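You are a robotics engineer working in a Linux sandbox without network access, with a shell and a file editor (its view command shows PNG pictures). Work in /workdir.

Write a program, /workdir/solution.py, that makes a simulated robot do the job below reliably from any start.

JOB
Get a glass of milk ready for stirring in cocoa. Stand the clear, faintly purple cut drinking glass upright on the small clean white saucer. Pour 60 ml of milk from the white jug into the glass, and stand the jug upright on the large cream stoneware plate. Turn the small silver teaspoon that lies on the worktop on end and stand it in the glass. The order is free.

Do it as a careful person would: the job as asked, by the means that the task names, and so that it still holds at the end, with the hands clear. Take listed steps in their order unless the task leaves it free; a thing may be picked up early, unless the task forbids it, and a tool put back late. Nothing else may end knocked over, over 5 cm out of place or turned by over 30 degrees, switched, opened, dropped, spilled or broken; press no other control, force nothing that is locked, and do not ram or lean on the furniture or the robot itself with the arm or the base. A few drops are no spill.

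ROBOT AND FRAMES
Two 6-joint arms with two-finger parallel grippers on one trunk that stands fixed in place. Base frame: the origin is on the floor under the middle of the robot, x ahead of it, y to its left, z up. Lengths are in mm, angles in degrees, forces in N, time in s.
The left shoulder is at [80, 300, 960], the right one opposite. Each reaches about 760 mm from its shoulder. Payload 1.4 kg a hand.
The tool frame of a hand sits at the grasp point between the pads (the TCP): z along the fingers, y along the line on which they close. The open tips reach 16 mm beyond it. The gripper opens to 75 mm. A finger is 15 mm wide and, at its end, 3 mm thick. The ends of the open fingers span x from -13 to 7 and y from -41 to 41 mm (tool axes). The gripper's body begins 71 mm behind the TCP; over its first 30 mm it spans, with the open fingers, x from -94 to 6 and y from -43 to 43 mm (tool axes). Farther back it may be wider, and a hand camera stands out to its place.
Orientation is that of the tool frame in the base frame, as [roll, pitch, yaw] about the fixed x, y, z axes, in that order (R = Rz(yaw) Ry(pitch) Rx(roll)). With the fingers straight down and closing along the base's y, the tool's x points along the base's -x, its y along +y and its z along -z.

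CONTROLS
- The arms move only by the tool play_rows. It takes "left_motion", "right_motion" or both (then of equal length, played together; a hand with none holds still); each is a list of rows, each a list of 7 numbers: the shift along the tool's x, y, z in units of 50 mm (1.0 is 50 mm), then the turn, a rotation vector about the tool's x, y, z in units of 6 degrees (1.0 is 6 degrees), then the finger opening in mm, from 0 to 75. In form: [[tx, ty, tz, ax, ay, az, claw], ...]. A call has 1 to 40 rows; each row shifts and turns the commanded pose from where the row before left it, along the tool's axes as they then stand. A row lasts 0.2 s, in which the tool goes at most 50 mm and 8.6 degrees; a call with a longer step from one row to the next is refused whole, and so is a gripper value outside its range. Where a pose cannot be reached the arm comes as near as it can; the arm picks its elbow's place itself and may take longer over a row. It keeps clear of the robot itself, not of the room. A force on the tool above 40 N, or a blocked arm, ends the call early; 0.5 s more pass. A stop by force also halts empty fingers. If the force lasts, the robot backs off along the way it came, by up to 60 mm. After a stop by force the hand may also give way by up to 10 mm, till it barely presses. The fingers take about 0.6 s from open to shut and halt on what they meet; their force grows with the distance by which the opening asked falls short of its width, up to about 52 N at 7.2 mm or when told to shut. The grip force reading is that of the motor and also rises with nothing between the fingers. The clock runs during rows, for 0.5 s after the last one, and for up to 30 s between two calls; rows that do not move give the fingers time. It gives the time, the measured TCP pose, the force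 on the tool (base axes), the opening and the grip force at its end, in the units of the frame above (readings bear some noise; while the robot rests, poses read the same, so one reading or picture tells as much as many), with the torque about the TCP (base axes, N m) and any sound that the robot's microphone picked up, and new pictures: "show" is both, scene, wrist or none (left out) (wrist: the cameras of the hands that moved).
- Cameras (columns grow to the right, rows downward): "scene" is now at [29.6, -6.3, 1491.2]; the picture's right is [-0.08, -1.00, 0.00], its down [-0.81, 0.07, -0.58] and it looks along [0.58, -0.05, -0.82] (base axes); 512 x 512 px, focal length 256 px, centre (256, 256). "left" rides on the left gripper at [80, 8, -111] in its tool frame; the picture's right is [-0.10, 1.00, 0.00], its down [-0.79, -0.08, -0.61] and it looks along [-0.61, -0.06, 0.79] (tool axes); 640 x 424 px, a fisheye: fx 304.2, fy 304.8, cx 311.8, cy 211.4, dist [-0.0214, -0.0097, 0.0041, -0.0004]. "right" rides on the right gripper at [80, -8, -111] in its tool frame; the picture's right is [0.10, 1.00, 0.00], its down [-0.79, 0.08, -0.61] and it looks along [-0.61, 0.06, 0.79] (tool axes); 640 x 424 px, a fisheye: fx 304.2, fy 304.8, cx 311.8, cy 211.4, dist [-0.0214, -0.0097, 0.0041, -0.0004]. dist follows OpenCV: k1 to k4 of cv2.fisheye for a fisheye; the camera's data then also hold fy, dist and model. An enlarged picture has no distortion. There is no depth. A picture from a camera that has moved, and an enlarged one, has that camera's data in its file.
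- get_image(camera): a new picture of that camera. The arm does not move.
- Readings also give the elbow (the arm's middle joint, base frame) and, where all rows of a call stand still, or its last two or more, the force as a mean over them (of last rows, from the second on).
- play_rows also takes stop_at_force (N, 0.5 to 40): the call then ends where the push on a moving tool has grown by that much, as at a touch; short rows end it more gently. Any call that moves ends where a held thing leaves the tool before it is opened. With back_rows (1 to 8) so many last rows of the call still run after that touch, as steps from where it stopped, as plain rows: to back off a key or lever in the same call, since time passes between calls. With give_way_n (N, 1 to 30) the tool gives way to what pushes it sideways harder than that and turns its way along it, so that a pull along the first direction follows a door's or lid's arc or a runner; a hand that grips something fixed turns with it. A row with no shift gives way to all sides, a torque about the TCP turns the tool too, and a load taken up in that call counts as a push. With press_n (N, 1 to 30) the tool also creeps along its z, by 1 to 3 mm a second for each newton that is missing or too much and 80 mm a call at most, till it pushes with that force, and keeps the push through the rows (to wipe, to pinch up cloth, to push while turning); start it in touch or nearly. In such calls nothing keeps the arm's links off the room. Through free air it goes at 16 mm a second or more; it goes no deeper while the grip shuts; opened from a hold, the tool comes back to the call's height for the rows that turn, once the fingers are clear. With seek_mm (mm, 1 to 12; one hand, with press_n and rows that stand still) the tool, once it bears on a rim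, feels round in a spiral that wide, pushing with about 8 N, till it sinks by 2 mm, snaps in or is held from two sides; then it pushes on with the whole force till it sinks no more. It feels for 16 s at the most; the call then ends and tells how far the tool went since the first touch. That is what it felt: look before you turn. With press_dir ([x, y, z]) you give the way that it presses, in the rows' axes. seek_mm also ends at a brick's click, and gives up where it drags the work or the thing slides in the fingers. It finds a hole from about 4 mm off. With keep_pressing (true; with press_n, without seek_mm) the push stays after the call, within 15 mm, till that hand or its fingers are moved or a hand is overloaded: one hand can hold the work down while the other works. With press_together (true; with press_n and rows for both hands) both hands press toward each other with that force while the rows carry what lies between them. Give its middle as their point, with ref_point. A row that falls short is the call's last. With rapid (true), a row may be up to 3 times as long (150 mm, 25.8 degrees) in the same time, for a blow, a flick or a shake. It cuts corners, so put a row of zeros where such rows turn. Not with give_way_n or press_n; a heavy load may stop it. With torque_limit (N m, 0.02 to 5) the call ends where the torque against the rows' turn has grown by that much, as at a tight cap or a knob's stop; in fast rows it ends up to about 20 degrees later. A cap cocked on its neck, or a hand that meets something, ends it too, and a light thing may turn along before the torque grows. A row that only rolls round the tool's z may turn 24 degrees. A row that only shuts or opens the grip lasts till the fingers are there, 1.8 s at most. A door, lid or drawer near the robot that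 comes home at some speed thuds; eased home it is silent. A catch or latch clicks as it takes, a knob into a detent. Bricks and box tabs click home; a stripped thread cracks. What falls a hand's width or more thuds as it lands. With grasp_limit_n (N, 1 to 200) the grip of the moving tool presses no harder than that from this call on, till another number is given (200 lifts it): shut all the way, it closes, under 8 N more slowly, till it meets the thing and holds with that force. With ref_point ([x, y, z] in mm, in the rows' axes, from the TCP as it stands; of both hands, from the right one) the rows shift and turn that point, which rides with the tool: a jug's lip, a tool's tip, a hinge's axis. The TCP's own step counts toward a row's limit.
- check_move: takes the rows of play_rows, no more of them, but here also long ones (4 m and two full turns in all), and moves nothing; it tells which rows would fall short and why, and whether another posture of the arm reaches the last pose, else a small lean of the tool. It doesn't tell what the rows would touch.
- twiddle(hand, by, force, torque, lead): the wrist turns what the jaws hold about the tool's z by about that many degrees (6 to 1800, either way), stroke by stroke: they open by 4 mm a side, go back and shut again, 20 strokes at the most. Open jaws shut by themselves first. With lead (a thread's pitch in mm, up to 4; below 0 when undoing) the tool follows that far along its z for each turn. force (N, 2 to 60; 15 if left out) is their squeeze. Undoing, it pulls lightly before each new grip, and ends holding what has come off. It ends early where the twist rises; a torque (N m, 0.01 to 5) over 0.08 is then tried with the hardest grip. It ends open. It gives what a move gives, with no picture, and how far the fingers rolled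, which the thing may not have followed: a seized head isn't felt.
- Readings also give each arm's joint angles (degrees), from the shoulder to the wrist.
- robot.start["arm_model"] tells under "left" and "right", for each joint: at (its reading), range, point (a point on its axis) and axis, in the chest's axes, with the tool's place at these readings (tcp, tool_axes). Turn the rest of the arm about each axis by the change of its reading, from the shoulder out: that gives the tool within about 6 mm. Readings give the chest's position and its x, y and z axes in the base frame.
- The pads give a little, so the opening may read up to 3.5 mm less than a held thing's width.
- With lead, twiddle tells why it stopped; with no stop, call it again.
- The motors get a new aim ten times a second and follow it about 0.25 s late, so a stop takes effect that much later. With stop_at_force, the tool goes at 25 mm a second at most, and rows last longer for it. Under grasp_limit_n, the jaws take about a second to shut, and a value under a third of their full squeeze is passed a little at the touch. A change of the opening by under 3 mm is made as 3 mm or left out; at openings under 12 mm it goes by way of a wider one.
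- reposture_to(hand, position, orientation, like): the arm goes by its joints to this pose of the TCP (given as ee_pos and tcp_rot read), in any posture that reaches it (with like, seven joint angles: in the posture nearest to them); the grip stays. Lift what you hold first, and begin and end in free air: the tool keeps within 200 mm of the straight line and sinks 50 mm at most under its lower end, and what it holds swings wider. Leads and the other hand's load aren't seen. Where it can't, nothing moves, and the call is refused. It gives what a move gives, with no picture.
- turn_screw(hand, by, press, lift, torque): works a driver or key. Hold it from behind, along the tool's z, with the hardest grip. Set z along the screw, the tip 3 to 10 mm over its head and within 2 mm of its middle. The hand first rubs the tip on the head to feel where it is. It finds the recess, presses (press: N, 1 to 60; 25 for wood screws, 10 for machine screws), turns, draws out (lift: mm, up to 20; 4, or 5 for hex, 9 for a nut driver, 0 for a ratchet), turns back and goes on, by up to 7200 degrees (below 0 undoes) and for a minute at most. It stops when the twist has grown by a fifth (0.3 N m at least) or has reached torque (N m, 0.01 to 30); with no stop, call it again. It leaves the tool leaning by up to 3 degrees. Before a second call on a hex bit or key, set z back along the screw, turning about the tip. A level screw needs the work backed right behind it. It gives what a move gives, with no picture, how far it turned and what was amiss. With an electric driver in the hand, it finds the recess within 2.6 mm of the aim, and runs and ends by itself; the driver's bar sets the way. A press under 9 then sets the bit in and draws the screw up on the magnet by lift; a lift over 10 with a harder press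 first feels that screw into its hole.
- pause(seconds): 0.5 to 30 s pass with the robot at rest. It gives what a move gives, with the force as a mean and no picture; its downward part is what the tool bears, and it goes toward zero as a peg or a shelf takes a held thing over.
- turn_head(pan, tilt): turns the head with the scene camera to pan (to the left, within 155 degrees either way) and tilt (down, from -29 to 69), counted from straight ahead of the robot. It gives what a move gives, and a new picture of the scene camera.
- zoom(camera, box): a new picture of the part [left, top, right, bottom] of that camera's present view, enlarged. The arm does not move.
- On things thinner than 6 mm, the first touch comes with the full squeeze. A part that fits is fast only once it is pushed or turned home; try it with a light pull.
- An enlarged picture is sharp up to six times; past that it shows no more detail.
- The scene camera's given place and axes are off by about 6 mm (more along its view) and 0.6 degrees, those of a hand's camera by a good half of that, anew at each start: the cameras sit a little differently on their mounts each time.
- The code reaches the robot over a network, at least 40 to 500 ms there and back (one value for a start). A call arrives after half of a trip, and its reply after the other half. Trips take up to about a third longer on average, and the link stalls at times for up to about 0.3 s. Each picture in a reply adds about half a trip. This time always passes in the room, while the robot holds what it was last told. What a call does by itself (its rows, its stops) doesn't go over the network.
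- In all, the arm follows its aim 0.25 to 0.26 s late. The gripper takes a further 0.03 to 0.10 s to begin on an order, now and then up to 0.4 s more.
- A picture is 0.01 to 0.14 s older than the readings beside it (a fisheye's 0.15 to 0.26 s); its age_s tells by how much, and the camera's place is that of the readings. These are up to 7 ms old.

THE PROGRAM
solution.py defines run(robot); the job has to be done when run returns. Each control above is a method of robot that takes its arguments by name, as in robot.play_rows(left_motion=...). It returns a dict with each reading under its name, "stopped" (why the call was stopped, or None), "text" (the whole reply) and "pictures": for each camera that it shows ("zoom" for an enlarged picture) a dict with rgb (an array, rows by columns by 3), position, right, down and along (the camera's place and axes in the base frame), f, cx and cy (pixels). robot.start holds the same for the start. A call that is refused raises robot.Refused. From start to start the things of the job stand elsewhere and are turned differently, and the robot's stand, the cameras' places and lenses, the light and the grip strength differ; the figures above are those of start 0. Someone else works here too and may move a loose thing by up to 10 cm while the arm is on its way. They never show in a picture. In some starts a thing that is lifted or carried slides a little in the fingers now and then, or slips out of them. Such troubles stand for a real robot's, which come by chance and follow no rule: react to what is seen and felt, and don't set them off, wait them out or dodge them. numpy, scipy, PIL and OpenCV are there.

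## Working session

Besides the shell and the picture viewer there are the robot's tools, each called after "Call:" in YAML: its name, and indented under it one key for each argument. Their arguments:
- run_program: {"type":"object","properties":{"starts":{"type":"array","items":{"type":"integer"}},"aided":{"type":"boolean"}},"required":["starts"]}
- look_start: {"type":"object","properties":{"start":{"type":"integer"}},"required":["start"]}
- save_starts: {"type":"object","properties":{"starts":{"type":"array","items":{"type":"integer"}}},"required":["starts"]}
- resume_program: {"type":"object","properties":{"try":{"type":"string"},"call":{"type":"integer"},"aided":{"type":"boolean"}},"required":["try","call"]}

Start 0 reads:
t: 0.0
left_ee_pos: [306.6, 302.3, 884.4]
left_tcp_rot: [179.6, 0.3, -179.9]
left_contact_force: [0.0, -0.2, 0.2]
left_torque: [-0.02, -0.02, -0.01]
left_grip_width: 75.0
left_gripper_force: 0.1
left_joint angles: [-0.2, 7.9, 0.0, 118.3, 53.5, 90.4, -0.2]
left_elbow: [116.1, 299.9, 1221.1]
right_ee_pos: [307.7, -299.9, 884.6]
right_tcp_rot: [179.5, 0.5, 179.9]
right_contact_force: [0.1, 0.1, 0.6]
right_torque: [-0.01, -0.03, -0.02]
right_grip_width: 75.0
right_gripper_force: 0.0
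right_joint angles: [-0.3, 8.0, 0.0, 118.3, 53.3, 89.5, -0.2]
right_elbow: [117.0, -300.2, 1221.0]
chest position: [0.1, 0.0, 959.9]
chest axes: [[1.0, 0.0, 0.0], [0.0, 1.0, 0.0], [0.0, 0.0, 1.0]]
head pan, tilt: [-4.7, 54.7]
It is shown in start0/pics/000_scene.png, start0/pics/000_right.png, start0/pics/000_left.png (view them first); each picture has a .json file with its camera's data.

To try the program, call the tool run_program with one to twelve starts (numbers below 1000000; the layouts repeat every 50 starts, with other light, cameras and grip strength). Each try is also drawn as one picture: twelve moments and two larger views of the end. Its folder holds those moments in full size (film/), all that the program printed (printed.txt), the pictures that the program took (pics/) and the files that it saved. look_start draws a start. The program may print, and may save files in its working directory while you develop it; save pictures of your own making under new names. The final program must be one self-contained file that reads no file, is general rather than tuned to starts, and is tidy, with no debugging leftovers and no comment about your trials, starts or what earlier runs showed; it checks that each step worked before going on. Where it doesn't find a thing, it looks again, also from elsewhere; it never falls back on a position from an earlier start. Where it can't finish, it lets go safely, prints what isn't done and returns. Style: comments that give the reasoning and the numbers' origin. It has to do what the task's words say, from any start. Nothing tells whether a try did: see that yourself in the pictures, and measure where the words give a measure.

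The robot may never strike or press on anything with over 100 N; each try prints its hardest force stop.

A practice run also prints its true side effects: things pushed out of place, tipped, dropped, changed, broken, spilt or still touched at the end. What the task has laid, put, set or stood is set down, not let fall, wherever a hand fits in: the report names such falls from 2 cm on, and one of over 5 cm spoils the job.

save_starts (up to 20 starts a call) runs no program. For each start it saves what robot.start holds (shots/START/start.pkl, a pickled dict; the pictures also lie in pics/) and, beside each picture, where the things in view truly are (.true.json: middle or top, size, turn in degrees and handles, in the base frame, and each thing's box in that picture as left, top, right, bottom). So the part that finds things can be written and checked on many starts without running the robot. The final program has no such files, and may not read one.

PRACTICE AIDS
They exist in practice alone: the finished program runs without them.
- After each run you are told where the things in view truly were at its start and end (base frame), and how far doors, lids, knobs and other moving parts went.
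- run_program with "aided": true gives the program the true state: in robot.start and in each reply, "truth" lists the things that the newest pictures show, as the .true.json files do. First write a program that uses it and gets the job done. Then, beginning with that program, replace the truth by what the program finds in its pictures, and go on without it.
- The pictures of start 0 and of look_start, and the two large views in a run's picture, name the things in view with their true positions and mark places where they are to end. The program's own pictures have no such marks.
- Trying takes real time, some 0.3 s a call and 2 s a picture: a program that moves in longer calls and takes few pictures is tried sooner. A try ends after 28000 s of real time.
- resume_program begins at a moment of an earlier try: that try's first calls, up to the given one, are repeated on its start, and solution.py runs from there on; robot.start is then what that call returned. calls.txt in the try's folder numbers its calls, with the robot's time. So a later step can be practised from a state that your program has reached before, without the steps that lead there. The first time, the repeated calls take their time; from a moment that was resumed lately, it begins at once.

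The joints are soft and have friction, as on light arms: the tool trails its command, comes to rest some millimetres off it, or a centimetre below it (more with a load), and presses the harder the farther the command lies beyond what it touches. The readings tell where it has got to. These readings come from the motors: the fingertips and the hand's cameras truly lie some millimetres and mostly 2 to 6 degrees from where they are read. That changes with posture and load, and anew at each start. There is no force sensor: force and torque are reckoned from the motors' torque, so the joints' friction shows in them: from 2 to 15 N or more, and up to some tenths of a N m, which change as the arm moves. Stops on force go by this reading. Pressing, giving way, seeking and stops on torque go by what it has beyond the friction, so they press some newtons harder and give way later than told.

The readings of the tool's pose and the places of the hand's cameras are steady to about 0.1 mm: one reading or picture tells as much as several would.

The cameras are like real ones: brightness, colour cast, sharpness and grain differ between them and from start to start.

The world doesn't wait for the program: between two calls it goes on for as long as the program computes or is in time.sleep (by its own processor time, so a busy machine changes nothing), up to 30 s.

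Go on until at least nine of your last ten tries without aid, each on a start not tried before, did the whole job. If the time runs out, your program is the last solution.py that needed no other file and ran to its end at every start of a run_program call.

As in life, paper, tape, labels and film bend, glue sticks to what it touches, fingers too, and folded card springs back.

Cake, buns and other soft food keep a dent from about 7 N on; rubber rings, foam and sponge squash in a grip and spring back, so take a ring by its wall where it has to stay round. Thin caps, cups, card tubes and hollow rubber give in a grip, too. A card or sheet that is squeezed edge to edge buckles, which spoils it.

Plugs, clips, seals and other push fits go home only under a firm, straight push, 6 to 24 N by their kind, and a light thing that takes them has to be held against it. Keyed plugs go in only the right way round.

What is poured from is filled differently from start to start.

```bash
cd /workdir; ls -laR . | head -50; cat start0/pics/*.json; nproc; free -g; python3 -c "import cv2, scipy, numpy; print(cv2.__version__, scipy.__version__, numpy.__version__)"; python3 --version; pip list 2>/dev/null
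```

```text
.:
total 16
drwxr-xr-x  4 agent agent 4096 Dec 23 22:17 .
drwxr-xr-x 22 root  root  4096 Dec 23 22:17 ..
drwxr-xr-x  2 agent agent 4096 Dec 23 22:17 pics
drwxr-xr-x  3 agent agent 4096 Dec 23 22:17 start0

./pics:
total 8
drwxr-xr-x 2 agent agent 4096 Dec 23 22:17 .
drwxr-xr-x 4 agent agent 4096 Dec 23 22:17 ..

./start0:
total 12
drwxr-xr-x 3 agent agent 4096 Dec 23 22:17 .
drwxr-xr-x 4 agent agent 4096 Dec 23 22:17 ..
drwxr-xr-x 2 agent agent 4096 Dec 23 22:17 pics

./start0/pics:
total 1200
drwxr-xr-x 2 agent agent   4096 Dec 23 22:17 .
drwxr-xr-x 3 agent agent   4096 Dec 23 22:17 ..
-rw-r--r-- 1 agent agent    274 Jan  1  1970 000_left.json
-rw-r--r-- 1 agent agent 359558 Jan  1  1970 000_left.png
-rw-r--r-- 1 agent agent    273 Jan  1  1970 000_right.json
-rw-r--r-- 1 agent agent 427397 Jan  1  1970 000_right.png
-rw-r--r-- 1 agent agent    195 Jan  1  1970 000_scene.json
-rw-r--r-- 1 agent agent 415388 Jan  1  1970 000_scene.png
{"position": [225.2, 309.9, 995.1], "right": [0.0968, 0.9953, 0.0065], "down": [0.7844, -0.0802, 0.6151], "along": [0.6127, -0.0545, -0.7884], "f": 304.2, "cx": 311.8, "cy": 211.4, "fy": 304.8, "dist": [-0.0214, -0.0097, 0.0041, -0.0004], "model": "fisheye", "age_s": 0.163}{"position": [227.7, -308.2, 993.3], "right": [-0.096, 0.9953, 0.0086], "down": [0.7817, 0.0699, 0.6197], "along": [0.6162, 0.0662, -0.7848], "f": 304.2, "cx": 311.8, "cy": 211.4, "fy": 304.8, "dist": [-0.0214, -0.0097, 0.0041, -0.0004], "model": "fisheye", "age_s": 0.191}{"position": [29.6, -6.3, 1491.2], "right": [-0.0828, -0.9966, 0.0], "down": [-0.8129, 0.0675, -0.5784], "along": [0.5764, -0.0479, -0.8157], "f": 256.1, "cx": 256.0, "cy": 256.0, "age_s": 0.026}2
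               total        used        free      shared  buff/cache   available
Mem:               3           0           3           0           0           3
Swap:              0           0           0
4.12.0 1.16.1 2.3.5
Python 3.13.15
```

View /workdir/start0/pics/000_scene.png

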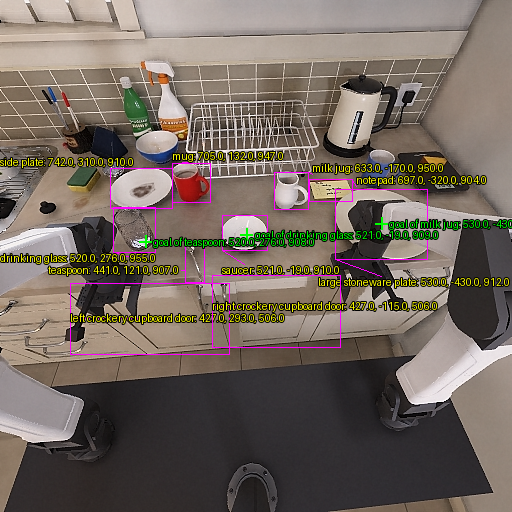

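View /workdir/start0/pics/000_right.png

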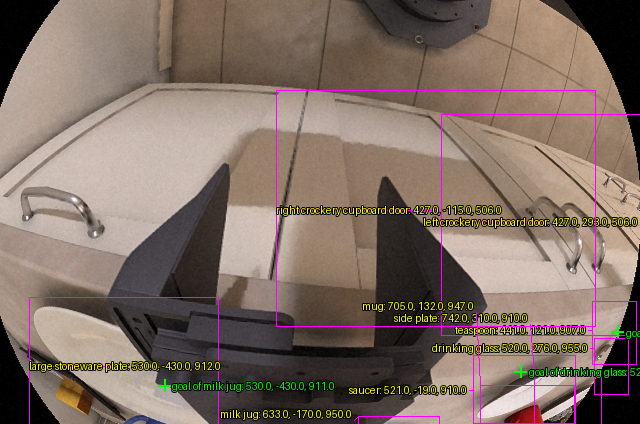

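View /workdir/start0/pics/000_left.png

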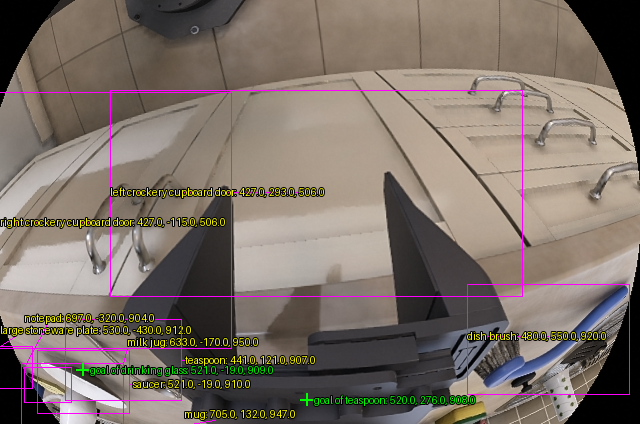

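Call:
save_starts:
  starts: [0,1,2,3,4,5,6,7,8,9,10,11,12,13,14,15,16,17,18,19]

```text
shots/0: start.pkl, pics/000_scene.true.json, pics/000_right.true.json, pics/000_left.true.json
shots/1: start.pkl, pics/000_scene.true.json, pics/000_right.true.json, pics/000_left.true.json
shots/2: start.pkl, pics/000_scene.true.json, pics/000_right.true.json, pics/000_left.true.json
shots/3: start.pkl, pics/000_scene.true.json, pics/000_right.true.json, pics/000_left.true.json
shots/4: start.pkl, pics/000_scene.true.json, pics/000_right.true.json, pics/000_left.true.json
shots/5: start.pkl, pics/000_scene.true.json, pics/000_right.true.json, pics/000_left.true.json
shots/6: start.pkl, pics/000_scene.true.json, pics/000_right.true.json, pics/000_left.true.json
shots/7: start.pkl, pics/000_scene.true.json, pics/000_right.true.json, pics/000_left.true.json
shots/8: start.pkl, pics/000_scene.true.json, pics/000_right.true.json, pics/000_left.true.json
shots/9: start.pkl, pics/000_scene.true.json, pics/000_right.true.json, pics/000_left.true.json
shots/10: start.pkl, pics/000_scene.true.json, pics/000_right.true.json, pics/000_left.true.json
shots/11: start.pkl, pics/000_scene.true.json, pics/000_right.true.json, pics/000_left.true.json
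shots/12: start.pkl, pics/000_scene.true.json, pics/000_right.true.json, pics/000_left.true.json
shots/13: start.pkl, pics/000_scene.true.json, pics/000_right.true.json, pics/000_left.true.json
shots/14: start.pkl, pics/000_scene.true.json, pics/000_right.true.json, pics/000_left.true.json
shots/15: start.pkl, pics/000_scene.true.json, pics/000_right.true.json, pics/000_left.true.json
shots/16: start.pkl, pics/000_scene.true.json, pics/000_right.true.json, pics/000_left.true.json
shots/17: start.pkl, pics/000_scene.true.json, pics/000_right.true.json, pics/000_left.true.json
shots/18: start.pkl, pics/000_scene.true.json, pics/000_right.true.json, pics/000_left.true.json
shots/19: start.pkl, pics/000_scene.true.json, pics/000_right.true.json, pics/000_left.true.json
```

```bash
cd /workdir; ls shots/0 shots/0/pics; cat shots/0/pics/000_scene.true.json; echo; python3 -c "
import pickle
s=pickle.load(open('shots/0/start.pkl','rb'))
for k,v in s.items():
    if k=='pictures':
        for c,p in v.items():
            print(c,{kk:(vv if kk!='rgb' else vv.shape) for kk,vv in p.items()})
    else: print(k,repr(v))
"
```

```text
shots/0:
pics
start.pkl

shots/0/pics:
000_left.json
000_left.png
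000_left.true.json
000_right.json
000_right.png
000_right.true.json
000_scene.json
000_scene.png
000_scene.true.json
{"time_s": 0.0, "things": [{"name": "drinking glass", "centre": [520.0, 276.0, 955.0], "size": [74.0, 74.0, 110.0], "yaw": -47.0, "tilt": 0, "foot_top_z": [900.0, 1010.0], "box": [113, 207, 155, 252]}, {"name": "saucer", "centre": [521.0, -19.0, 910.0], "size": [130.0, 128.0, 20.0], "yaw": -94.0, "tilt": 0, "foot_top_z": [900.0, 920.0], "box": [222, 215, 267, 250]}, {"name": "milk jug", "centre": [633.0, -170.0, 950.0], "size": [115.0, 75.0, 100.0], "yaw": -135.0, "tilt": 0, "foot_top_z": [900.0, 1000.0], "handles": [[595.0, -207.0, 964.0]], "box": [274, 172, 308, 209]}, {"name": "large stoneware plate", "centre": [530.0, -430.0, 912.0], "size": [279.0, 279.0, 24.0], "yaw": -90.0, "tilt": 0, "foot_top_z": [900.0, 924.0], "box": [335, 189, 427, 259]}, {"name": "teaspoon", "centre": [441.0, 121.0, 907.0], "size": [140.0, 29.0, 14.0], "yaw": 19.0, "tilt": 1, "foot_top_z": [900.0, 914.0], "handles": [[423.0, 115.0, 907.0]], "box": [185, 240, 204, 282]}, {"name": "purple glass", "top": [520.0, 276.0, 908.0], "size": [51.0, 51.0], "yaw": -47.0}, {"name": "dish brush", "centre": [480.0, 550.0, 920.0], "size": [250.0, 50.0, 39.0], "yaw": -90.0, "tilt": 0, "foot_top_z": [900.0, 939.0], "handles": [[479.0, 615.0, 913.0]]}, {"name": "notepad", "centre": [697.0, -320.0, 904.0], "size": [130.0, 90.0, 8.0], "yaw": -90.0, "tilt": 0, "foot_top_z": [900.0, 908.0], "box": [309, 179, 352, 201]}, {"name": "left crockery cupboard door", "centre": [427.0, 293.0, 506.0], "handles": [[378.0, 126.0, 737.0]], "moves": "turns", "axis": [0.0, 0.0, -1.0], "pivot": [418.0, 497.0, 504.0], "now": 0.0, "shut_open": [0.0, 108.0], "box": [70, 283, 229, 354]}, {"name": "side plate", "centre":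 [742.0, 310.0, 910.0], "size": [200.0, 197.0, 20.0], "yaw": -90.0, "tilt": 0, "foot_top_z": [900.0, 920.0], "box": [110, 168, 172, 208]}, {"name": "mug", "centre": [705.0, 132.0, 947.0], "size": [116.0, 78.0, 95.0], "yaw": -115.0, "tilt": 0, "foot_top_z": [900.0, 995.0], "handles": [[682.0, 83.0, 955.0]], "box": [172, 163, 210, 202]}, {"name": "right crockery cupboard door", "centre": [427.0, -115.0, 506.0], "handles": [[378.0, 53.0, 737.0]], "moves": "turns", "axis": [0.0, 0.0, 1.0], "pivot": [418.0, -318.0, 504.0], "now": 0.0, "shut_open": [0.0, 108.0], "box": [212, 275, 340, 347]}]}
stopped None
text 't: 0.0\nleft_ee_pos: [306.6, 302.3, 884.4]\nleft_tcp_rot: [179.6, 0.3, -179.9]\nleft_contact_force: [0.0, -0.2, 0.2]\nleft_torque: [-0.02, -0.02, -0.01]\nleft_grip_width: 75.0\nleft_gripper_force: 0.1\nleft_joint angles: [-0.2, 7.9, 0.0, 118.3, 53.5, 90.4, -0.2]\nleft_elbow: [116.1, 299.9, 1221.1]\nright_ee_pos: [307.7, -299.9, 884.6]\nright_tcp_rot: [179.5, 0.5, 179.9]\nright_contact_force: [0.1, 0.1, 0.6]\nright_torque: [-0.01, -0.03, -0.02]\nright_grip_width: 75.0\nright_gripper_force: 0.0\nright_joint angles: [-0.3, 8.0, 0.0, 118.3, 53.3, 89.5, -0.2]\nright_elbow: [117.0, -300.2, 1221.0]\nchest position: [0.1, 0.0, 959.9]\nchest axes: [[1.0, 0.0, 0.0], [0.0, 1.0, 0.0], [0.0, 0.0, 1.0]]\nhead pan, tilt: [-4.7, 54.7]'
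t 0.0
left_ee_pos [306.6, 302.3, 884.4]
left_tcp_rot [179.6, 0.3, -179.9]
left_contact_force [0.0, -0.2, 0.2]
left_torque [-0.02, -0.02, -0.01]
left_grip_width 75.0
left_gripper_force 0.1
left_joint angles [-0.2, 7.9, 0.0, 118.3, 53.5, 90.4, -0.2]
left_elbow [116.1, 299.9, 1221.1]
right_ee_pos [307.7, -299.9, 884.6]
right_tcp_rot [179.5, 0.5, 179.9]
right_contact_force [0.1, 0.1, 0.6]
right_torque [-0.01, -0.03, -0.02]
right_grip_width 75.0
right_gripper_force 0.0
right_joint angles [-0.3, 8.0, 0.0, 118.3, 53.3, 89.5, -0.2]
right_elbow [117.0, -300.2, 1221.0]
chest position [0.1, 0.0, 959.9]
chest axes [[1.0, 0.0, 0.0], [0.0, 1.0, 0.0], [0.0, 0.0, 1.0]]
head pan, tilt [-4.7, 54.7]
scene {'position': array([  29.6,   -6.3, 1491.2]), 'right': array([-0.0828, -0.9966,  0.    ]), 'down': array([-0.8129,  0.0675, -0.5784]), 'along': array([ 0.5764, -0.0479, -0.8157]), 'f': 256.1, 'cx': 256.0, 'cy': 256.0, 'age_s': 0.026, 'rgb': (512, 512, 3)}
right {'position': array([ 227.7, -308.2,  993.3]), 'right': array([-0.096 ,  0.9953,  0.0086]), 'down': array([0.7817, 0.0699, 0.6197]), 'along': array([ 0.6162,  0.0662, -0.7848]), 'f': 304.2, 'cx': 311.8, 'cy': 211.4, 'fy': 304.8, 'dist': array([-0.0214, -0.0097,  0.0041, -0.0004]), 'model': 'fisheye', 'age_s': 0.191, 'rgb': (424, 640, 3)}
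left {'position': array([225.2, 309.9, 995.1]), 'right': array([0.0968, 0.9953, 0.0065]), 'down': array([ 0.7844, -0.0802,  0.6151]), 'along': array([ 0.6127, -0.0545, -0.7884]), 'f': 304.2, 'cx': 311.8, 'cy': 211.4, 'fy': 304.8, 'dist': array([-0.0214, -0.0097,  0.0041, -0.0004]), 'model': 'fisheye', 'age_s': 0.163, 'rgb': (424, 640, 3)}
arm_model {'left': {'at': [-0.23, 7.92, 0.0, 118.34, 53.48, 90.35, -0.17], 'range': [[-148.0, 173.0], [-88.0, 118.0], [0.0, 0.0], [2.0, 175.0], [-88.0, 88.0], [2.0, 178.0], [-118.0, 118.0]], 'point': [[60.0, 300.0, -40.9], [80.0, 300.1, 0.0], [80.0, 300.1, 0.0], [116.4, 300.2, 261.5], [349.4, 301.1, 165.0], [389.2, 301.3, 91.2], [349.9, 301.4, 55.7]], 'axis': [[0.0, 0.0, -1.0], [-0.004, 1.0, 0.0], [0.0, 0.0, 0.0], [-0.004, 1.0, 0.0], [-0.004, 1.0, 0.0], [1.0, 0.004, 0.0046], [-0.0046, -0.0062, 1.0]], 'slides': [False, False, False, False, False, False, False], 'tcp': [306.5, 302.2, -75.5], 'tool_axes': [[-1.0, -0.001, -0.0046], [-0.001, 1.0, 0.0062], [0.0046, 0.0062, -1.0]]}, 'right': {'at': [-0.26, 7.95, 0.0, 118.28, 53.25, 89.45, -0.18], 'range': [[-148.0, 173.0], [-88.0, 118.0], [0.0, 0.0], [2.0, 175.0], [-88.0, 88.0], [2.0, 178.0], [-118.0, 118.0]], 'point': [[60.0, -300.0, -40.9], [80.0, -300.1, 0.0], [80.0, -300.1, 0.0], [116.5, -300.2, 261.5], [349.6, -301.3, 165.0], [389.8, -301.5, 91.4], [350.6, -301.0, 55.7]], 'axis': [[0.0, 0.0, 1.0], [0.0045, 1.0, 0.0], [0.0, 0.0, 0.0], [0.0045, 1.0, 0.0], [0.0045, 1.0, 0.0], [-1.0, 0.0045, -0.0089], [0.009, 0.0095, -0.9999]], 'slides': [False, False, False, False, False, False, False], 'tcp': [307.8, -299.7, -75.6], 'tool_axes': [[-1.0, 0.0014, -0.009], [0.0013, 1.0, 0.0095], [0.009, 0.0095, -0.9999]]}}
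```

```bash
cd /workdir; cat > tab.py <<'E'
import json,pickle,sys,glob,os
for i in sorted(int(x) for x in os.listdir('shots')):
    t=json.load(open(f'shots/{i}/pics/000_scene.true.json'))['things']
    s=pickle.load(open(f'shots/{i}/start.pkl','rb'))
    print('==',i,s['chest position'],s['head pan, tilt'],s['left_ee_pos'],s['right_ee_pos'],s['pictures']['scene']['f'])
    for x in t:
        if 'door' in x['name'] or 'drawer' in x['name']: continue
        print('    ',x['name'],x.get('centre',x.get('top')),x.get('size'),x.get('yaw'),x.get('handles',''))
E
python3 tab.py | head -230
```

```text
== 0 [0.1, 0.0, 959.9] [-4.7, 54.7] [306.6, 302.3, 884.4] [307.7, -299.9, 884.6] 256.1
     drinking glass [520.0, 276.0, 955.0] [74.0, 74.0, 110.0] -47.0 
     saucer [521.0, -19.0, 910.0] [130.0, 128.0, 20.0] -94.0 
     milk jug [633.0, -170.0, 950.0] [115.0, 75.0, 100.0] -135.0 [[595.0, -207.0, 964.0]]
     large stoneware plate [530.0, -430.0, 912.0] [279.0, 279.0, 24.0] -90.0 
     teaspoon [441.0, 121.0, 907.0] [140.0, 29.0, 14.0] 19.0 [[423.0, 115.0, 907.0]]
     purple glass [520.0, 276.0, 908.0] [51.0, 51.0] -47.0 
     dish brush [480.0, 550.0, 920.0] [250.0, 50.0, 39.0] -90.0 [[479.0, 615.0, 913.0]]
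     notepad [697.0, -320.0, 904.0] [130.0, 90.0, 8.0] -90.0 
     side plate [742.0, 310.0, 910.0] [200.0, 197.0, 20.0] -90.0 
     mug [705.0, 132.0, 947.0] [116.0, 78.0, 95.0] -115.0 [[682.0, 83.0, 955.0]]
== 1 [0.1, 0.3, 960.0] [-4.1, 56.1] [214.9, 511.8, 1034.9] [236.5, -462.7, 1034.5] 191.1
     drinking glass [477.0, 328.0, 955.0] [74.0, 74.0, 110.0] -142.0 
     saucer [480.0, 80.0, 910.0] [130.0, 128.0, 20.0] -90.0 
     milk jug [416.0, -87.0, 950.0] [115.0, 75.0, 100.0] -121.0 [[388.0, -132.0, 964.0]]
     large stoneware plate [430.0, -330.0, 912.0] [279.0, 279.0, 24.0] -90.0 
     teaspoon [332.0, 148.0, 907.0] [140.0, 29.0, 14.0] -107.0 [[338.0, 167.0, 907.0]]
     purple glass [477.0, 328.0, 908.0] [51.0, 51.0] -142.0 
     dish brush [380.0, 650.0, 920.0] [250.0, 50.0, 39.0] -90.0 [[379.0, 715.0, 913.0]]
     mug [625.0, -390.0, 947.0] [116.0, 78.0, 95.0] -120.0 [[598.0, -436.0, 955.0]]
     sink plug [580.0, 695.0, 914.0] [43.0, 43.0, 28.0] -90.0 [[580.0, 695.0, 924.0]]
== 2 [-0.1, -0.1, 959.9] [-4.0, 50.5] [399.4, 300.6, 891.8] [393.6, -300.0, 884.1] 254.0
     drinking glass [630.0, 335.0, 955.0] [74.0, 74.0, 110.0] 12.0 
     saucer [568.0, 77.0, 910.0] [130.0, 128.0, 20.0] 163.0 
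     milk jug [732.0, -56.0, 950.0] [115.0, 75.0, 100.0] 178.0 [[679.0, -55.0, 964.0]]
     large stoneware plate [630.0, -330.0, 912.0] [279.0, 279.0, 24.0] -90.0 
     teaspoon [544.0, 310.0, 907.0] [140.0, 29.0, 14.0] 83.0 [[542.0, 291.0, 907.0]]
     purple glass [630.0, 335.0, 908.0] [51.0, 51.0] 12.0 
     dish brush [580.0, 650.0, 920.0] [250.0, 50.0, 39.0] -90.0 [[579.0, 715.0, 913.0]]
     notepad [797.0, -220.0, 904.0] [130.0, 90.0, 8.0] -90.0 
     mug [805.0, 232.0, 947.0] [116.0, 78.0, 95.0] -115.0 [[782.0, 183.0, 955.0]]
     mug [825.0, -390.0, 947.0] [116.0, 78.0, 95.0] -120.0 [[798.0, -436.0, 955.0]]
== 3 [0.1, 0.0, 960.1] [-4.2, 41.2] [305.3, 299.7, 885.1] [307.3, -302.6, 884.7] 255.0
     drinking glass [587.0, 215.0, 955.0] [74.0, 74.0, 110.0] 95.0 
     saucer [671.0, 9.0, 910.0] [130.0, 128.0, 20.0] 82.0 
     milk jug [510.0, -56.0, 950.0] [115.0, 75.0, 100.0] 15.0 [[561.0, -42.0, 964.0]]
     large stoneware plate [530.0, -330.0, 912.0] [279.0, 279.0, 24.0] -90.0 
     teaspoon [441.0, 313.0, 907.0] [140.0, 29.0, 14.0] 154.0 [[459.0, 305.0, 907.0]]
     purple glass [587.0, 215.0, 908.0] [51.0, 51.0] 95.0 
     dish brush [480.0, 650.0, 920.0] [250.0, 50.0, 39.0] -90.0 [[479.0, 715.0, 913.0]]
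     notepad [697.0, -220.0, 904.0] [130.0, 90.0, 8.0] -90.0 
     mug [705.0, 232.0, 947.0] [116.0, 78.0, 95.0] -115.0 [[682.0, 183.0, 955.0]]
     mug [725.0, -390.0, 947.0] [116.0, 78.0, 95.0] -120.0 [[698.0, -436.0, 955.0]]
== 4 [-0.0, 0.0, 960.0] [5.5, 52.9] [216.2, 613.5, 887.9] [303.5, -298.0, 885.1] 211.9
     drinking glass [511.0, 464.0, 955.0] [74.0, 74.0, 110.0] 91.0 
     saucer [660.0, 167.0, 910.0] [130.0, 128.0, 20.0] 20.0 
     milk jug [532.0, -3.0, 950.0] [115.0, 75.0, 100.0] -109.0 [[515.0, -54.0, 964.0]]
     large stoneware plate [530.0, -230.0, 912.0] [279.0, 279.0, 24.0] -90.0 
     teaspoon [437.0, 233.0, 907.0] [140.0, 29.0, 14.0] 111.0 [[444.0, 215.0, 907.0]]
     purple glass [511.0, 464.0, 908.0] [51.0, 51.0] 91.0 
     dish brush [480.0, 750.0, 920.0] [250.0, 50.0, 39.0] -90.0 [[479.0, 815.0, 913.0]]
     mug [725.0, -290.0, 947.0] [116.0, 78.0, 95.0] -120.0 [[698.0, -336.0, 955.0]]
     notepad [697.0, -120.0, 904.0] [130.0, 90.0, 8.0] -90.0 
     kitchen scale tare button [669.0, -550.0, 919.0] None None [[669.0, -550.0, 921.0]]
== 5 [-0.2, -0.0, 960.1] [-7.6, 56.3] [305.9, 300.5, 1033.3] [236.8, -463.2, 1034.5] 254.0
     drinking glass [487.0, 295.0, 955.0] [74.0, 74.0, 110.0] 26.0 
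     saucer [506.0, 90.0, 910.0] [130.0, 128.0, 20.0] 177.0 
     milk jug [514.0, -131.0, 950.0] [115.0, 75.0, 100.0] -47.0 [[550.0, -171.0, 964.0]]
     large stoneware plate [480.0, -380.0, 912.0] [279.0, 279.0, 24.0] -90.0 
     teaspoon [389.0, 224.0, 907.0] [140.0, 29.0, 14.0] 101.0 [[393.0, 205.0, 907.0]]
     purple glass [487.0, 295.0, 908.0] [51.0, 51.0] 26.0 
     dish brush [430.0, 600.0, 920.0] [250.0, 50.0, 39.0] -90.0 [[429.0, 665.0, 913.0]]
     mug [655.0, 182.0, 947.0] [116.0, 78.0, 95.0] -115.0 [[632.0, 133.0, 955.0]]
     side plate [692.0, 360.0, 910.0] [200.0, 197.0, 20.0] -90.0 
== 6 [0.0, -0.0, 960.0] [-0.5, 42.6] [243.9, 600.1, 887.1] [306.3, -300.0, 884.4] 224.1
     drinking glass [516.0, 376.0, 955.0] [74.0, 74.0, 110.0] -10.0 
     saucer [630.0, 105.0, 910.0] [130.0, 128.0, 20.0] -170.0 
     milk jug [470.0, 30.0, 950.0] [115.0, 75.0, 100.0] 109.0 [[453.0, 81.0, 964.0]]
     large stoneware plate [530.0, -280.0, 912.0] [279.0, 279.0, 24.0] -90.0 
     teaspoon [457.0, 234.0, 907.0] [140.0, 29.0, 14.0] 0.0 [[438.0, 234.0, 907.0]]
     purple glass [516.0, 376.0, 908.0] [51.0, 51.0] -10.0 
     dish brush [480.0, 700.0, 920.0] [250.0, 50.0, 39.0] -90.0 [[479.0, 765.0, 913.0]]
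     notepad [697.0, -170.0, 904.0] [130.0, 90.0, 8.0] -90.0 
     mug [725.0, -340.0, 947.0] [116.0, 78.0, 95.0] -120.0 [[698.0, -386.0, 955.0]]
== 7 [0.0, 0.0, 959.9] [-3.8, 45.6] [398.4, 299.5, 884.0] [399.2, -301.0, 884.0] 206.6
     drinking glass [673.0, 298.0, 955.0] [74.0, 74.0, 110.0] -67.0 
     saucer [639.0, 153.0, 910.0] [130.0, 128.0, 20.0] -95.0 
     milk jug [577.0, -76.0, 950.0] [115.0, 75.0, 100.0] -82.0 [[584.0, -129.0, 964.0]]
     large stoneware plate [630.0, -330.0, 912.0] [279.0, 279.0, 24.0] -90.0 
     teaspoon [516.0, 339.0, 907.0] [140.0, 29.0, 14.0] 86.0 [[515.0, 320.0, 907.0]]
     purple glass [673.0, 298.0, 908.0] [51.0, 51.0] -67.0 
     dish brush [580.0, 650.0, 920.0] [250.0, 50.0, 39.0] -90.0 [[579.0, 715.0, 913.0]]
     notepad [797.0, -220.0, 904.0] [130.0, 90.0, 8.0] -90.0 
     mug [805.0, 232.0, 947.0] [116.0, 78.0, 95.0] -115.0 [[782.0, 183.0, 955.0]]
     mug [825.0, -390.0, 947.0] [116.0, 78.0, 95.0] -120.0 [[798.0, -436.0, 955.0]]
== 8 [-0.1, -0.1, 960.1] [-3.3, 48.0] [286.2, 578.8, 889.1] [394.8, -302.0, 884.7] 206.4
     drinking glass [599.0, 356.0, 955.0] [74.0, 74.0, 110.0] 147.0 
     saucer [725.0, 4.0, 910.0] [130.0, 128.0, 20.0] 136.0 
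     milk jug [552.0, -100.0, 950.0] [115.0, 75.0, 100.0] 55.0 [[582.0, -57.0, 964.0]]
     large stoneware plate [630.0, -330.0, 912.0] [279.0, 279.0, 24.0] -90.0 
     teaspoon [555.0, 173.0, 907.0] [140.0, 29.0, 14.0] -36.0 [[539.0, 184.0, 907.0]]
     purple glass [599.0, 356.0, 908.0] [51.0, 51.0] 147.0 
     dish brush [580.0, 650.0, 920.0] [250.0, 50.0, 39.0] -90.0 [[579.0, 715.0, 913.0]]
     notepad [797.0, -220.0, 904.0] [130.0, 90.0, 8.0] -90.0 
     mug [825.0, -390.0, 947.0] [116.0, 78.0, 95.0] -120.0 [[798.0, -436.0, 955.0]]
== 9 [-0.1, -0.0, 960.0] [-4.5, 41.9] [304.7, 300.3, 887.8] [306.8, -302.6, 884.5] 199.7
     drinking glass [512.0, 305.0, 955.0] [74.0, 74.0, 110.0] -31.0 
     saucer [578.0, 62.0, 910.0] [130.0, 128.0, 20.0] -179.0 
     milk jug [587.0, -79.0, 950.0] [115.0, 75.0, 100.0] 87.0 [[589.0, -26.0, 964.0]]
     large stoneware plate [530.0, -330.0, 912.0] [279.0, 279.0, 24.0] -90.0 
     teaspoon [447.0, 150.0, 907.0] [140.0, 29.0, 14.0] 113.0 [[455.0, 132.0, 907.0]]
     purple glass [512.0, 305.0, 908.0] [51.0, 51.0] -31.0 
     dish brush [480.0, 650.0, 920.0] [250.0, 50.0, 39.0] -90.0 [[479.0, 715.0, 913.0]]
     notepad [697.0, -220.0, 904.0] [130.0, 90.0, 8.0] -90.0 
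     mug [705.0, 232.0, 947.0] [116.0, 78.0, 95.0] -115.0 [[682.0, 183.0, 955.0]]
     mug [725.0, -390.0, 947.0] [116.0, 78.0, 95.0] -120.0 [[698.0, -436.0, 955.0]]
== 10 [-0.2, 0.0, 960.2] [-5.2, 52.0] [306.6, 302.6, 885.1] [305.8, -300.2, 884.4] 252.5
     drinking glass [518.0, 299.0, 955.0] [74.0, 74.0, 110.0] -88.0 
     saucer [653.0, 8.0, 910.0] [130.0, 128.0, 20.0] 67.0 
     milk jug [545.0, -158.0, 950.0] [115.0, 75.0, 100.0] 176.0 [[492.0, -154.0, 964.0]]
     large stoneware plate [580.0, -380.0, 912.0] [279.0, 279.0, 24.0] -90.0 
     teaspoon [471.0, 23.0, 907.0] [140.0, 29.0, 14.0] -73.0 [[465.0, 42.0, 907.0]]
     purple glass [518.0, 299.0, 908.0] [51.0, 51.0] -88.0 
     dish brush [530.0, 600.0, 920.0] [250.0, 50.0, 39.0] -90.0 [[529.0, 665.0, 913.0]]
     notepad [747.0, -270.0, 904.0] [130.0, 90.0, 8.0] -90.0 
== 11 [0.2, 0.1, 960.0] [-5.5, 41.0] [305.4, 297.8, 884.6] [306.4, -300.3, 884.4] 209.9
     drinking glass [574.0, 106.0, 955.0] [74.0, 74.0, 110.0] 16.0 
     saucer [473.0, -32.0, 910.0] [130.0, 128.0, 20.0] 94.0 
     milk jug [672.0, -161.0, 950.0] [115.0, 75.0, 100.0] 164.0 [[620.0, -147.0, 964.0]]
     large stoneware plate [530.0, -430.0, 912.0] [279.0, 279.0, 24.0] -90.0 
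     teaspoon [435.0, 217.0, 907.0] [140.0, 29.0, 14.0] -43.0 [[421.0, 230.0, 907.0]]
     purple glass [574.0, 106.0, 908.0] [51.0, 51.0] 16.0 
     dish brush [480.0, 550.0, 920.0] [250.0, 50.0, 39.0] -90.0 [[479.0, 615.0, 913.0]]
     notepad [697.0, -320.0, 904.0] [130.0, 90.0, 8.0] -90.0 
     mug [705.0, 132.0, 947.0] [116.0, 78.0, 95.0] -115.0 [[682.0, 83.0, 955.0]]
     side plate [742.0, 310.0, 910.0] [200.0, 197.0, 20.0] -90.0 
== 12 [-0.0, 0.1, 960.1] [-9.3, 43.0] [306.3, 298.0, 885.0] [307.0, -300.3, 884.6] 215.7
     drinking glass [555.0, 248.0, 955.0] [74.0, 74.0, 110.0] -102.0 
     saucer [556.0, 113.0, 910.0] [130.0, 128.0, 20.0] -82.0 
     milk jug [520.0, -99.0, 950.0] [115.0, 75.0, 100.0] -149.0 [[474.0, -126.0, 964.0]]
     large stoneware plate [530.0, -330.0, 912.0] [279.0, 279.0, 24.0] -90.0 
     teaspoon [432.0, 224.0, 907.0] [140.0, 29.0, 14.0] 102.0 [[436.0, 205.0, 907.0]]
     purple glass [555.0, 248.0, 908.0] [51.0, 51.0] -102.0 
     dish brush [480.0, 650.0, 920.0] [250.0, 50.0, 39.0] -90.0 [[479.0, 715.0, 913.0]]
     notepad [697.0, -220.0, 904.0] [130.0, 90.0, 8.0] -90.0 
     mug [705.0, 232.0, 947.0] [116.0, 78.0, 95.0] -115.0 [[682.0, 183.0, 955.0]]
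     mug [725.0, -390.0, 947.0] [116.0, 78.0, 95.0] -120.0 [[698.0, -436.0, 955.0]]
== 13 [0.0, 0.2, 960.2] [-8.1, 57.6] [305.3, 302.5, 884.6] [307.6, -302.3, 884.6] 206.7
     drinking glass [572.0, 218.0, 955.0] [74.0, 74.0, 110.0] -160.0 
     saucer [580.0, 80.0, 910.0] [130.0, 128.0, 20.0] -90.0 
     milk jug [528.0, -78.0, 950.0] [115.0, 75.0, 100.0] -57.0 [[557.0, -123.0, 964.0]]
     large stoneware plate [530.0, -330.0, 912.0] [279.0, 279.0, 24.0] -90.0 
     teaspoon [493.0, 265.0, 907.0] [140.0, 29.0, 14.0] 93.0 [[494.0, 246.0, 907.0]]
     purple glass [572.0, 218.0, 908.0] [51.0, 51.0] -160.0 
     dish brush [480.0, 650.0, 920.0] [250.0, 50.0, 39.0] -90.0 [[479.0, 715.0, 913.0]]
     notepad [697.0, -220.0, 904.0] [130.0, 90.0, 8.0] -90.0 
     mug [705.0, 232.0, 947.0] [116.0, 78.0, 95.0] -115.0 [[682.0, 183.0, 955.0]]
     mug [725.0, -390.0, 947.0] [116.0, 78.0, 95.0] -120.0 [[698.0, -436.0, 955.0]]
== 14 [0.1, -0.3, 959.9] [-11.4, 44.8] [303.0, 298.2, 1032.4] [236.3, -462.7, 1034.5] 202.8
     drinking glass [519.0, 237.0, 955.0] [74.0, 74.0, 110.0] 123.0 
     saucer [542.0, 7.0, 910.0] [130.0, 128.0, 20.0] 176.0 
     milk jug [464.0, -152.0, 950.0] [115.0, 75.0, 100.0] 174.0 [[411.0, -146.0, 964.0]]
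     large stoneware plate [480.0, -380.0, 912.0] [279.0, 279.0, 24.0] -90.0 
     teaspoon [389.0, 239.0, 907.0] [140.0, 29.0, 14.0] 128.0 [[401.0, 224.0, 907.0]]
     purple glass [519.0, 237.0, 908.0] [51.0, 51.0] 123.0 
     dish brush [430.0, 600.0, 920.0] [250.0, 50.0, 39.0] -90.0 [[429.0, 665.0, 913.0]]
     mug [655.0, 182.0, 947.0] [116.0, 78.0, 95.0] -115.0 [[632.0, 133.0, 955.0]]
     side plate [692.0, 360.0, 910.0] [200.0, 197.0, 20.0] -90.0 
== 15 [-0.0, 0.1, 960.0] [-11.2, 59.6] [305.6, 302.2, 1033.0] [236.5, -463.0, 1034.4] 203.7
     drinking glass [516.0, 231.0, 955.0] [74.0, 74.0, 110.0] 87.0 
     saucer [597.0, 48.0, 910.0] [130.0, 128.0, 20.0] -71.0 
     milk jug [438.0, -15.0, 950.0] [115.0, 75.0, 100.0] -2.0 [[491.0, -16.0, 964.0]]
     large stoneware plate [480.0, -330.0, 912.0] [279.0, 279.0, 24.0] -90.0 
     teaspoon [417.0, 220.0, 907.0] [140.0, 29.0, 14.0] -111.0 [[424.0, 238.0, 907.0]]
     purple glass [516.0, 231.0, 908.0] [51.0, 51.0] 87.0 
     dish brush [430.0, 650.0, 920.0] [250.0, 50.0, 39.0] -90.0 [[429.0, 715.0, 913.0]]
     mug [655.0, 232.0, 947.0] [116.0, 78.0, 95.0] -115.0 [[632.0, 183.0, 955.0]]
     side plate [692.0, 410.0, 910.0] [200.0, 197.0, 20.0] -90.0 
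     kitchen scale tare button [619.0, -650.0, 919.0] None None [[619.0, -650.0, 921.0]]
== 16 [0.3, 0.0, 960.1] [3.9, 54.6] [224.2, 604.5, 888.6] [290.3, -377.2, 884.8] 203.8
     drinking glass [519.0, 409.0, 955.0] [74.0, 74.0, 110.0] -92.0 
     saucer [549.0, 145.0, 910.0] [130.0, 128.0, 20.0] -163.0 
     milk jug [443.0, -8.0, 950.0] [115.0, 75.0, 100.0] -165.0 [[392.0, -21.0, 964.0]]
     large stoneware plate [480.0, -230.0, 912.0] [279.0, 279.0, 24.0] -90.0 
     teaspoon [389.0, 258.0, 907.0] [140.0, 29.0, 14.0] -144.0 [[405.0, 269.0, 907.0]]
     purple glass [519.0, 409.0, 908.0] [51.0, 51.0] -92.0 
     dish brush [430.0, 750.0, 920.0] [250.0, 50.0, 39.0] -90.0 [[429.0, 815.0, 913.0]]
     kitchen scale tare button [619.0, -550.0, 919.0] None None [[619.0, -550.0, 921.0]]
     mug [675.0, -290.0, 947.0] [116.0, 78.0, 95.0] -120.0 [[648.0, -336.0, 955.0]]
     kitchen scale [705.0, -495.0, 909.0] [170.0, 220.0, 18.0] -90.0 
     notepad [647.0, -120.0, 904.0] [130.0, 90.0, 8.0] -90.0 
     sink plug [630.0, 795.0, 914.0] [43.0, 43.0, 28.0] -90.0 [[630.0, 795.0, 924.0]]
     block of cheese [720.0, -501.0, 933.0] [70.0, 47.0, 30.0] -90.0 
== 17 [0.2, 0.0, 959.9] [-5.6, 51.5] [308.0, 297.0, 886.6] [308.8, -300.3, 884.9] 231.9
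     drinking glass [544.0, 276.0, 955.0] [74.0, 74.0, 110.0] -35.0 
     saucer [485.0, 65.0, 910.0] [130.0, 128.0, 20.0] 119.0 
     milk jug [524.0, -122.0, 950.0] [115.0, 75.0, 100.0] 20.0 [[574.0, -104.0, 964.0]]
     large stoneware plate [530.0, -330.0, 912.0] [279.0, 279.0, 24.0] -90.0 
     teaspoon [527.0, 191.0, 907.0] [140.0, 29.0, 14.0] 176.0 [[546.0, 190.0, 907.0]]
     purple glass [544.0, 276.0, 908.0] [51.0, 51.0] -35.0 
     dish brush [480.0, 650.0, 920.0] [250.0, 50.0, 39.0] -90.0 [[479.0, 715.0, 913.0]]
     notepad [697.0, -220.0, 904.0] [130.0, 90.0, 8.0] -90.0 
     mug [705.0, 232.0, 947.0] [116.0, 78.0, 95.0] -115.0 [[682.0, 183.0, 955.0]]
     mug [725.0, -390.0, 947.0] [116.0, 78.0, 95.0] -120.0 [[698.0, -436.0, 955.0]]
     side plate [742.0, 410.0, 910.0] [200.0, 197.0, 20.0] -90.0 
== 18 [-0.1, 0.1, 960.0] [2.8, 49.9] [306.4, 302.5, 884.9] [305.9, -301.8, 884.1] 233.2
     drinking glass [571.0, 446.0, 955.0] [74.0, 74.0, 110.0] -129.0 
     saucer [462.0, 195.0, 910.0] [130.0, 128.0, 20.0] 170.0 
     milk jug [552.0, 34.0, 950.0] [115.0, 75.0, 100.0] -2.0 [[605.0, 33.0, 964.0]]
     large stoneware plate [530.0, -230.0, 912.0] [279.0, 279.0, 24.0] -90.0 
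     teaspoon [458.0, 399.0, 907.0] [140.0, 29.0, 14.0] -64.0 [[449.0, 416.0, 907.0]]
     purple glass [571.0, 446.0, 908.0] [51.0, 51.0] -129.0 
     mug [705.0, 332.0, 947.0] [116.0, 78.0, 95.0] -115.0 [[682.0, 283.0, 955.0]]
     mug [725.0, -290.0, 947.0] [116.0, 78.0, 95.0] -120.0 [[698.0, -336.0, 955.0]]
     notepad [697.0, -120.0, 904.0] [130.0, 90.0, 8.0] -90.0 
     kitchen scale tare button [669.0, -550.0, 919.0] None None [[669.0, -550.0, 921.0]]
== 19 [0.1, 0.0, 960.0] [-2.0, 40.3] [275.8, 582.9, 887.8] [396.5, -300.1, 884.9] 202.8
     drinking glass [610.0, 369.0, 955.0] [74.0, 74.0, 110.0] 153.0 
     saucer [656.0, 118.0, 910.0] [130.0, 128.0, 20.0] 98.0 
     milk jug [585.0, -77.0, 950.0] [115.0, 75.0, 100.0] 125.0 [[555.0, -34.0, 964.0]]
     large stoneware plate [630.0, -330.0, 912.0] [279.0, 279.0, 24.0] -90.0 
     teaspoon [511.0, 97.0, 907.0] [140.0, 29.0, 14.0] 88.0 [[511.0, 78.0, 907.0]]
     purple glass [610.0, 369.0, 908.0] [51.0, 51.0] 153.0 
     dish brush [580.0, 650.0, 920.0] [250.0, 50.0, 39.0] -90.0 [[579.0, 715.0, 913.0]]
     notepad [797.0, -220.0, 904.0] [130.0, 90.0, 8.0] -90.0 
     mug [825.0, -390.0, 947.0] [116.0, 78.0, 95.0] -120.0 [[798.0, -436.0, 955.0]]
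```

```bash
cd /workdir; mkdir -p v; python3 -c "
import pickle,numpy as np
from PIL import Image
for k in range(2):
    ims=[]
    for i in range(k*10,k*10+10):
        s=pickle.load(open(f'shots/{i}/start.pkl','rb'))
        ims.append(np.array(Image.fromarray(s['pictures']['scene']['rgb'][60:320]).resize((768,390),Image.LANCZOS)))
    Image.fromarray(np.vstack([np.hstack(ims[j:j+2]) for j in range(0,10,2)])).save(f'v/sheet{k}.png')
"
```

```text
(no output)
```

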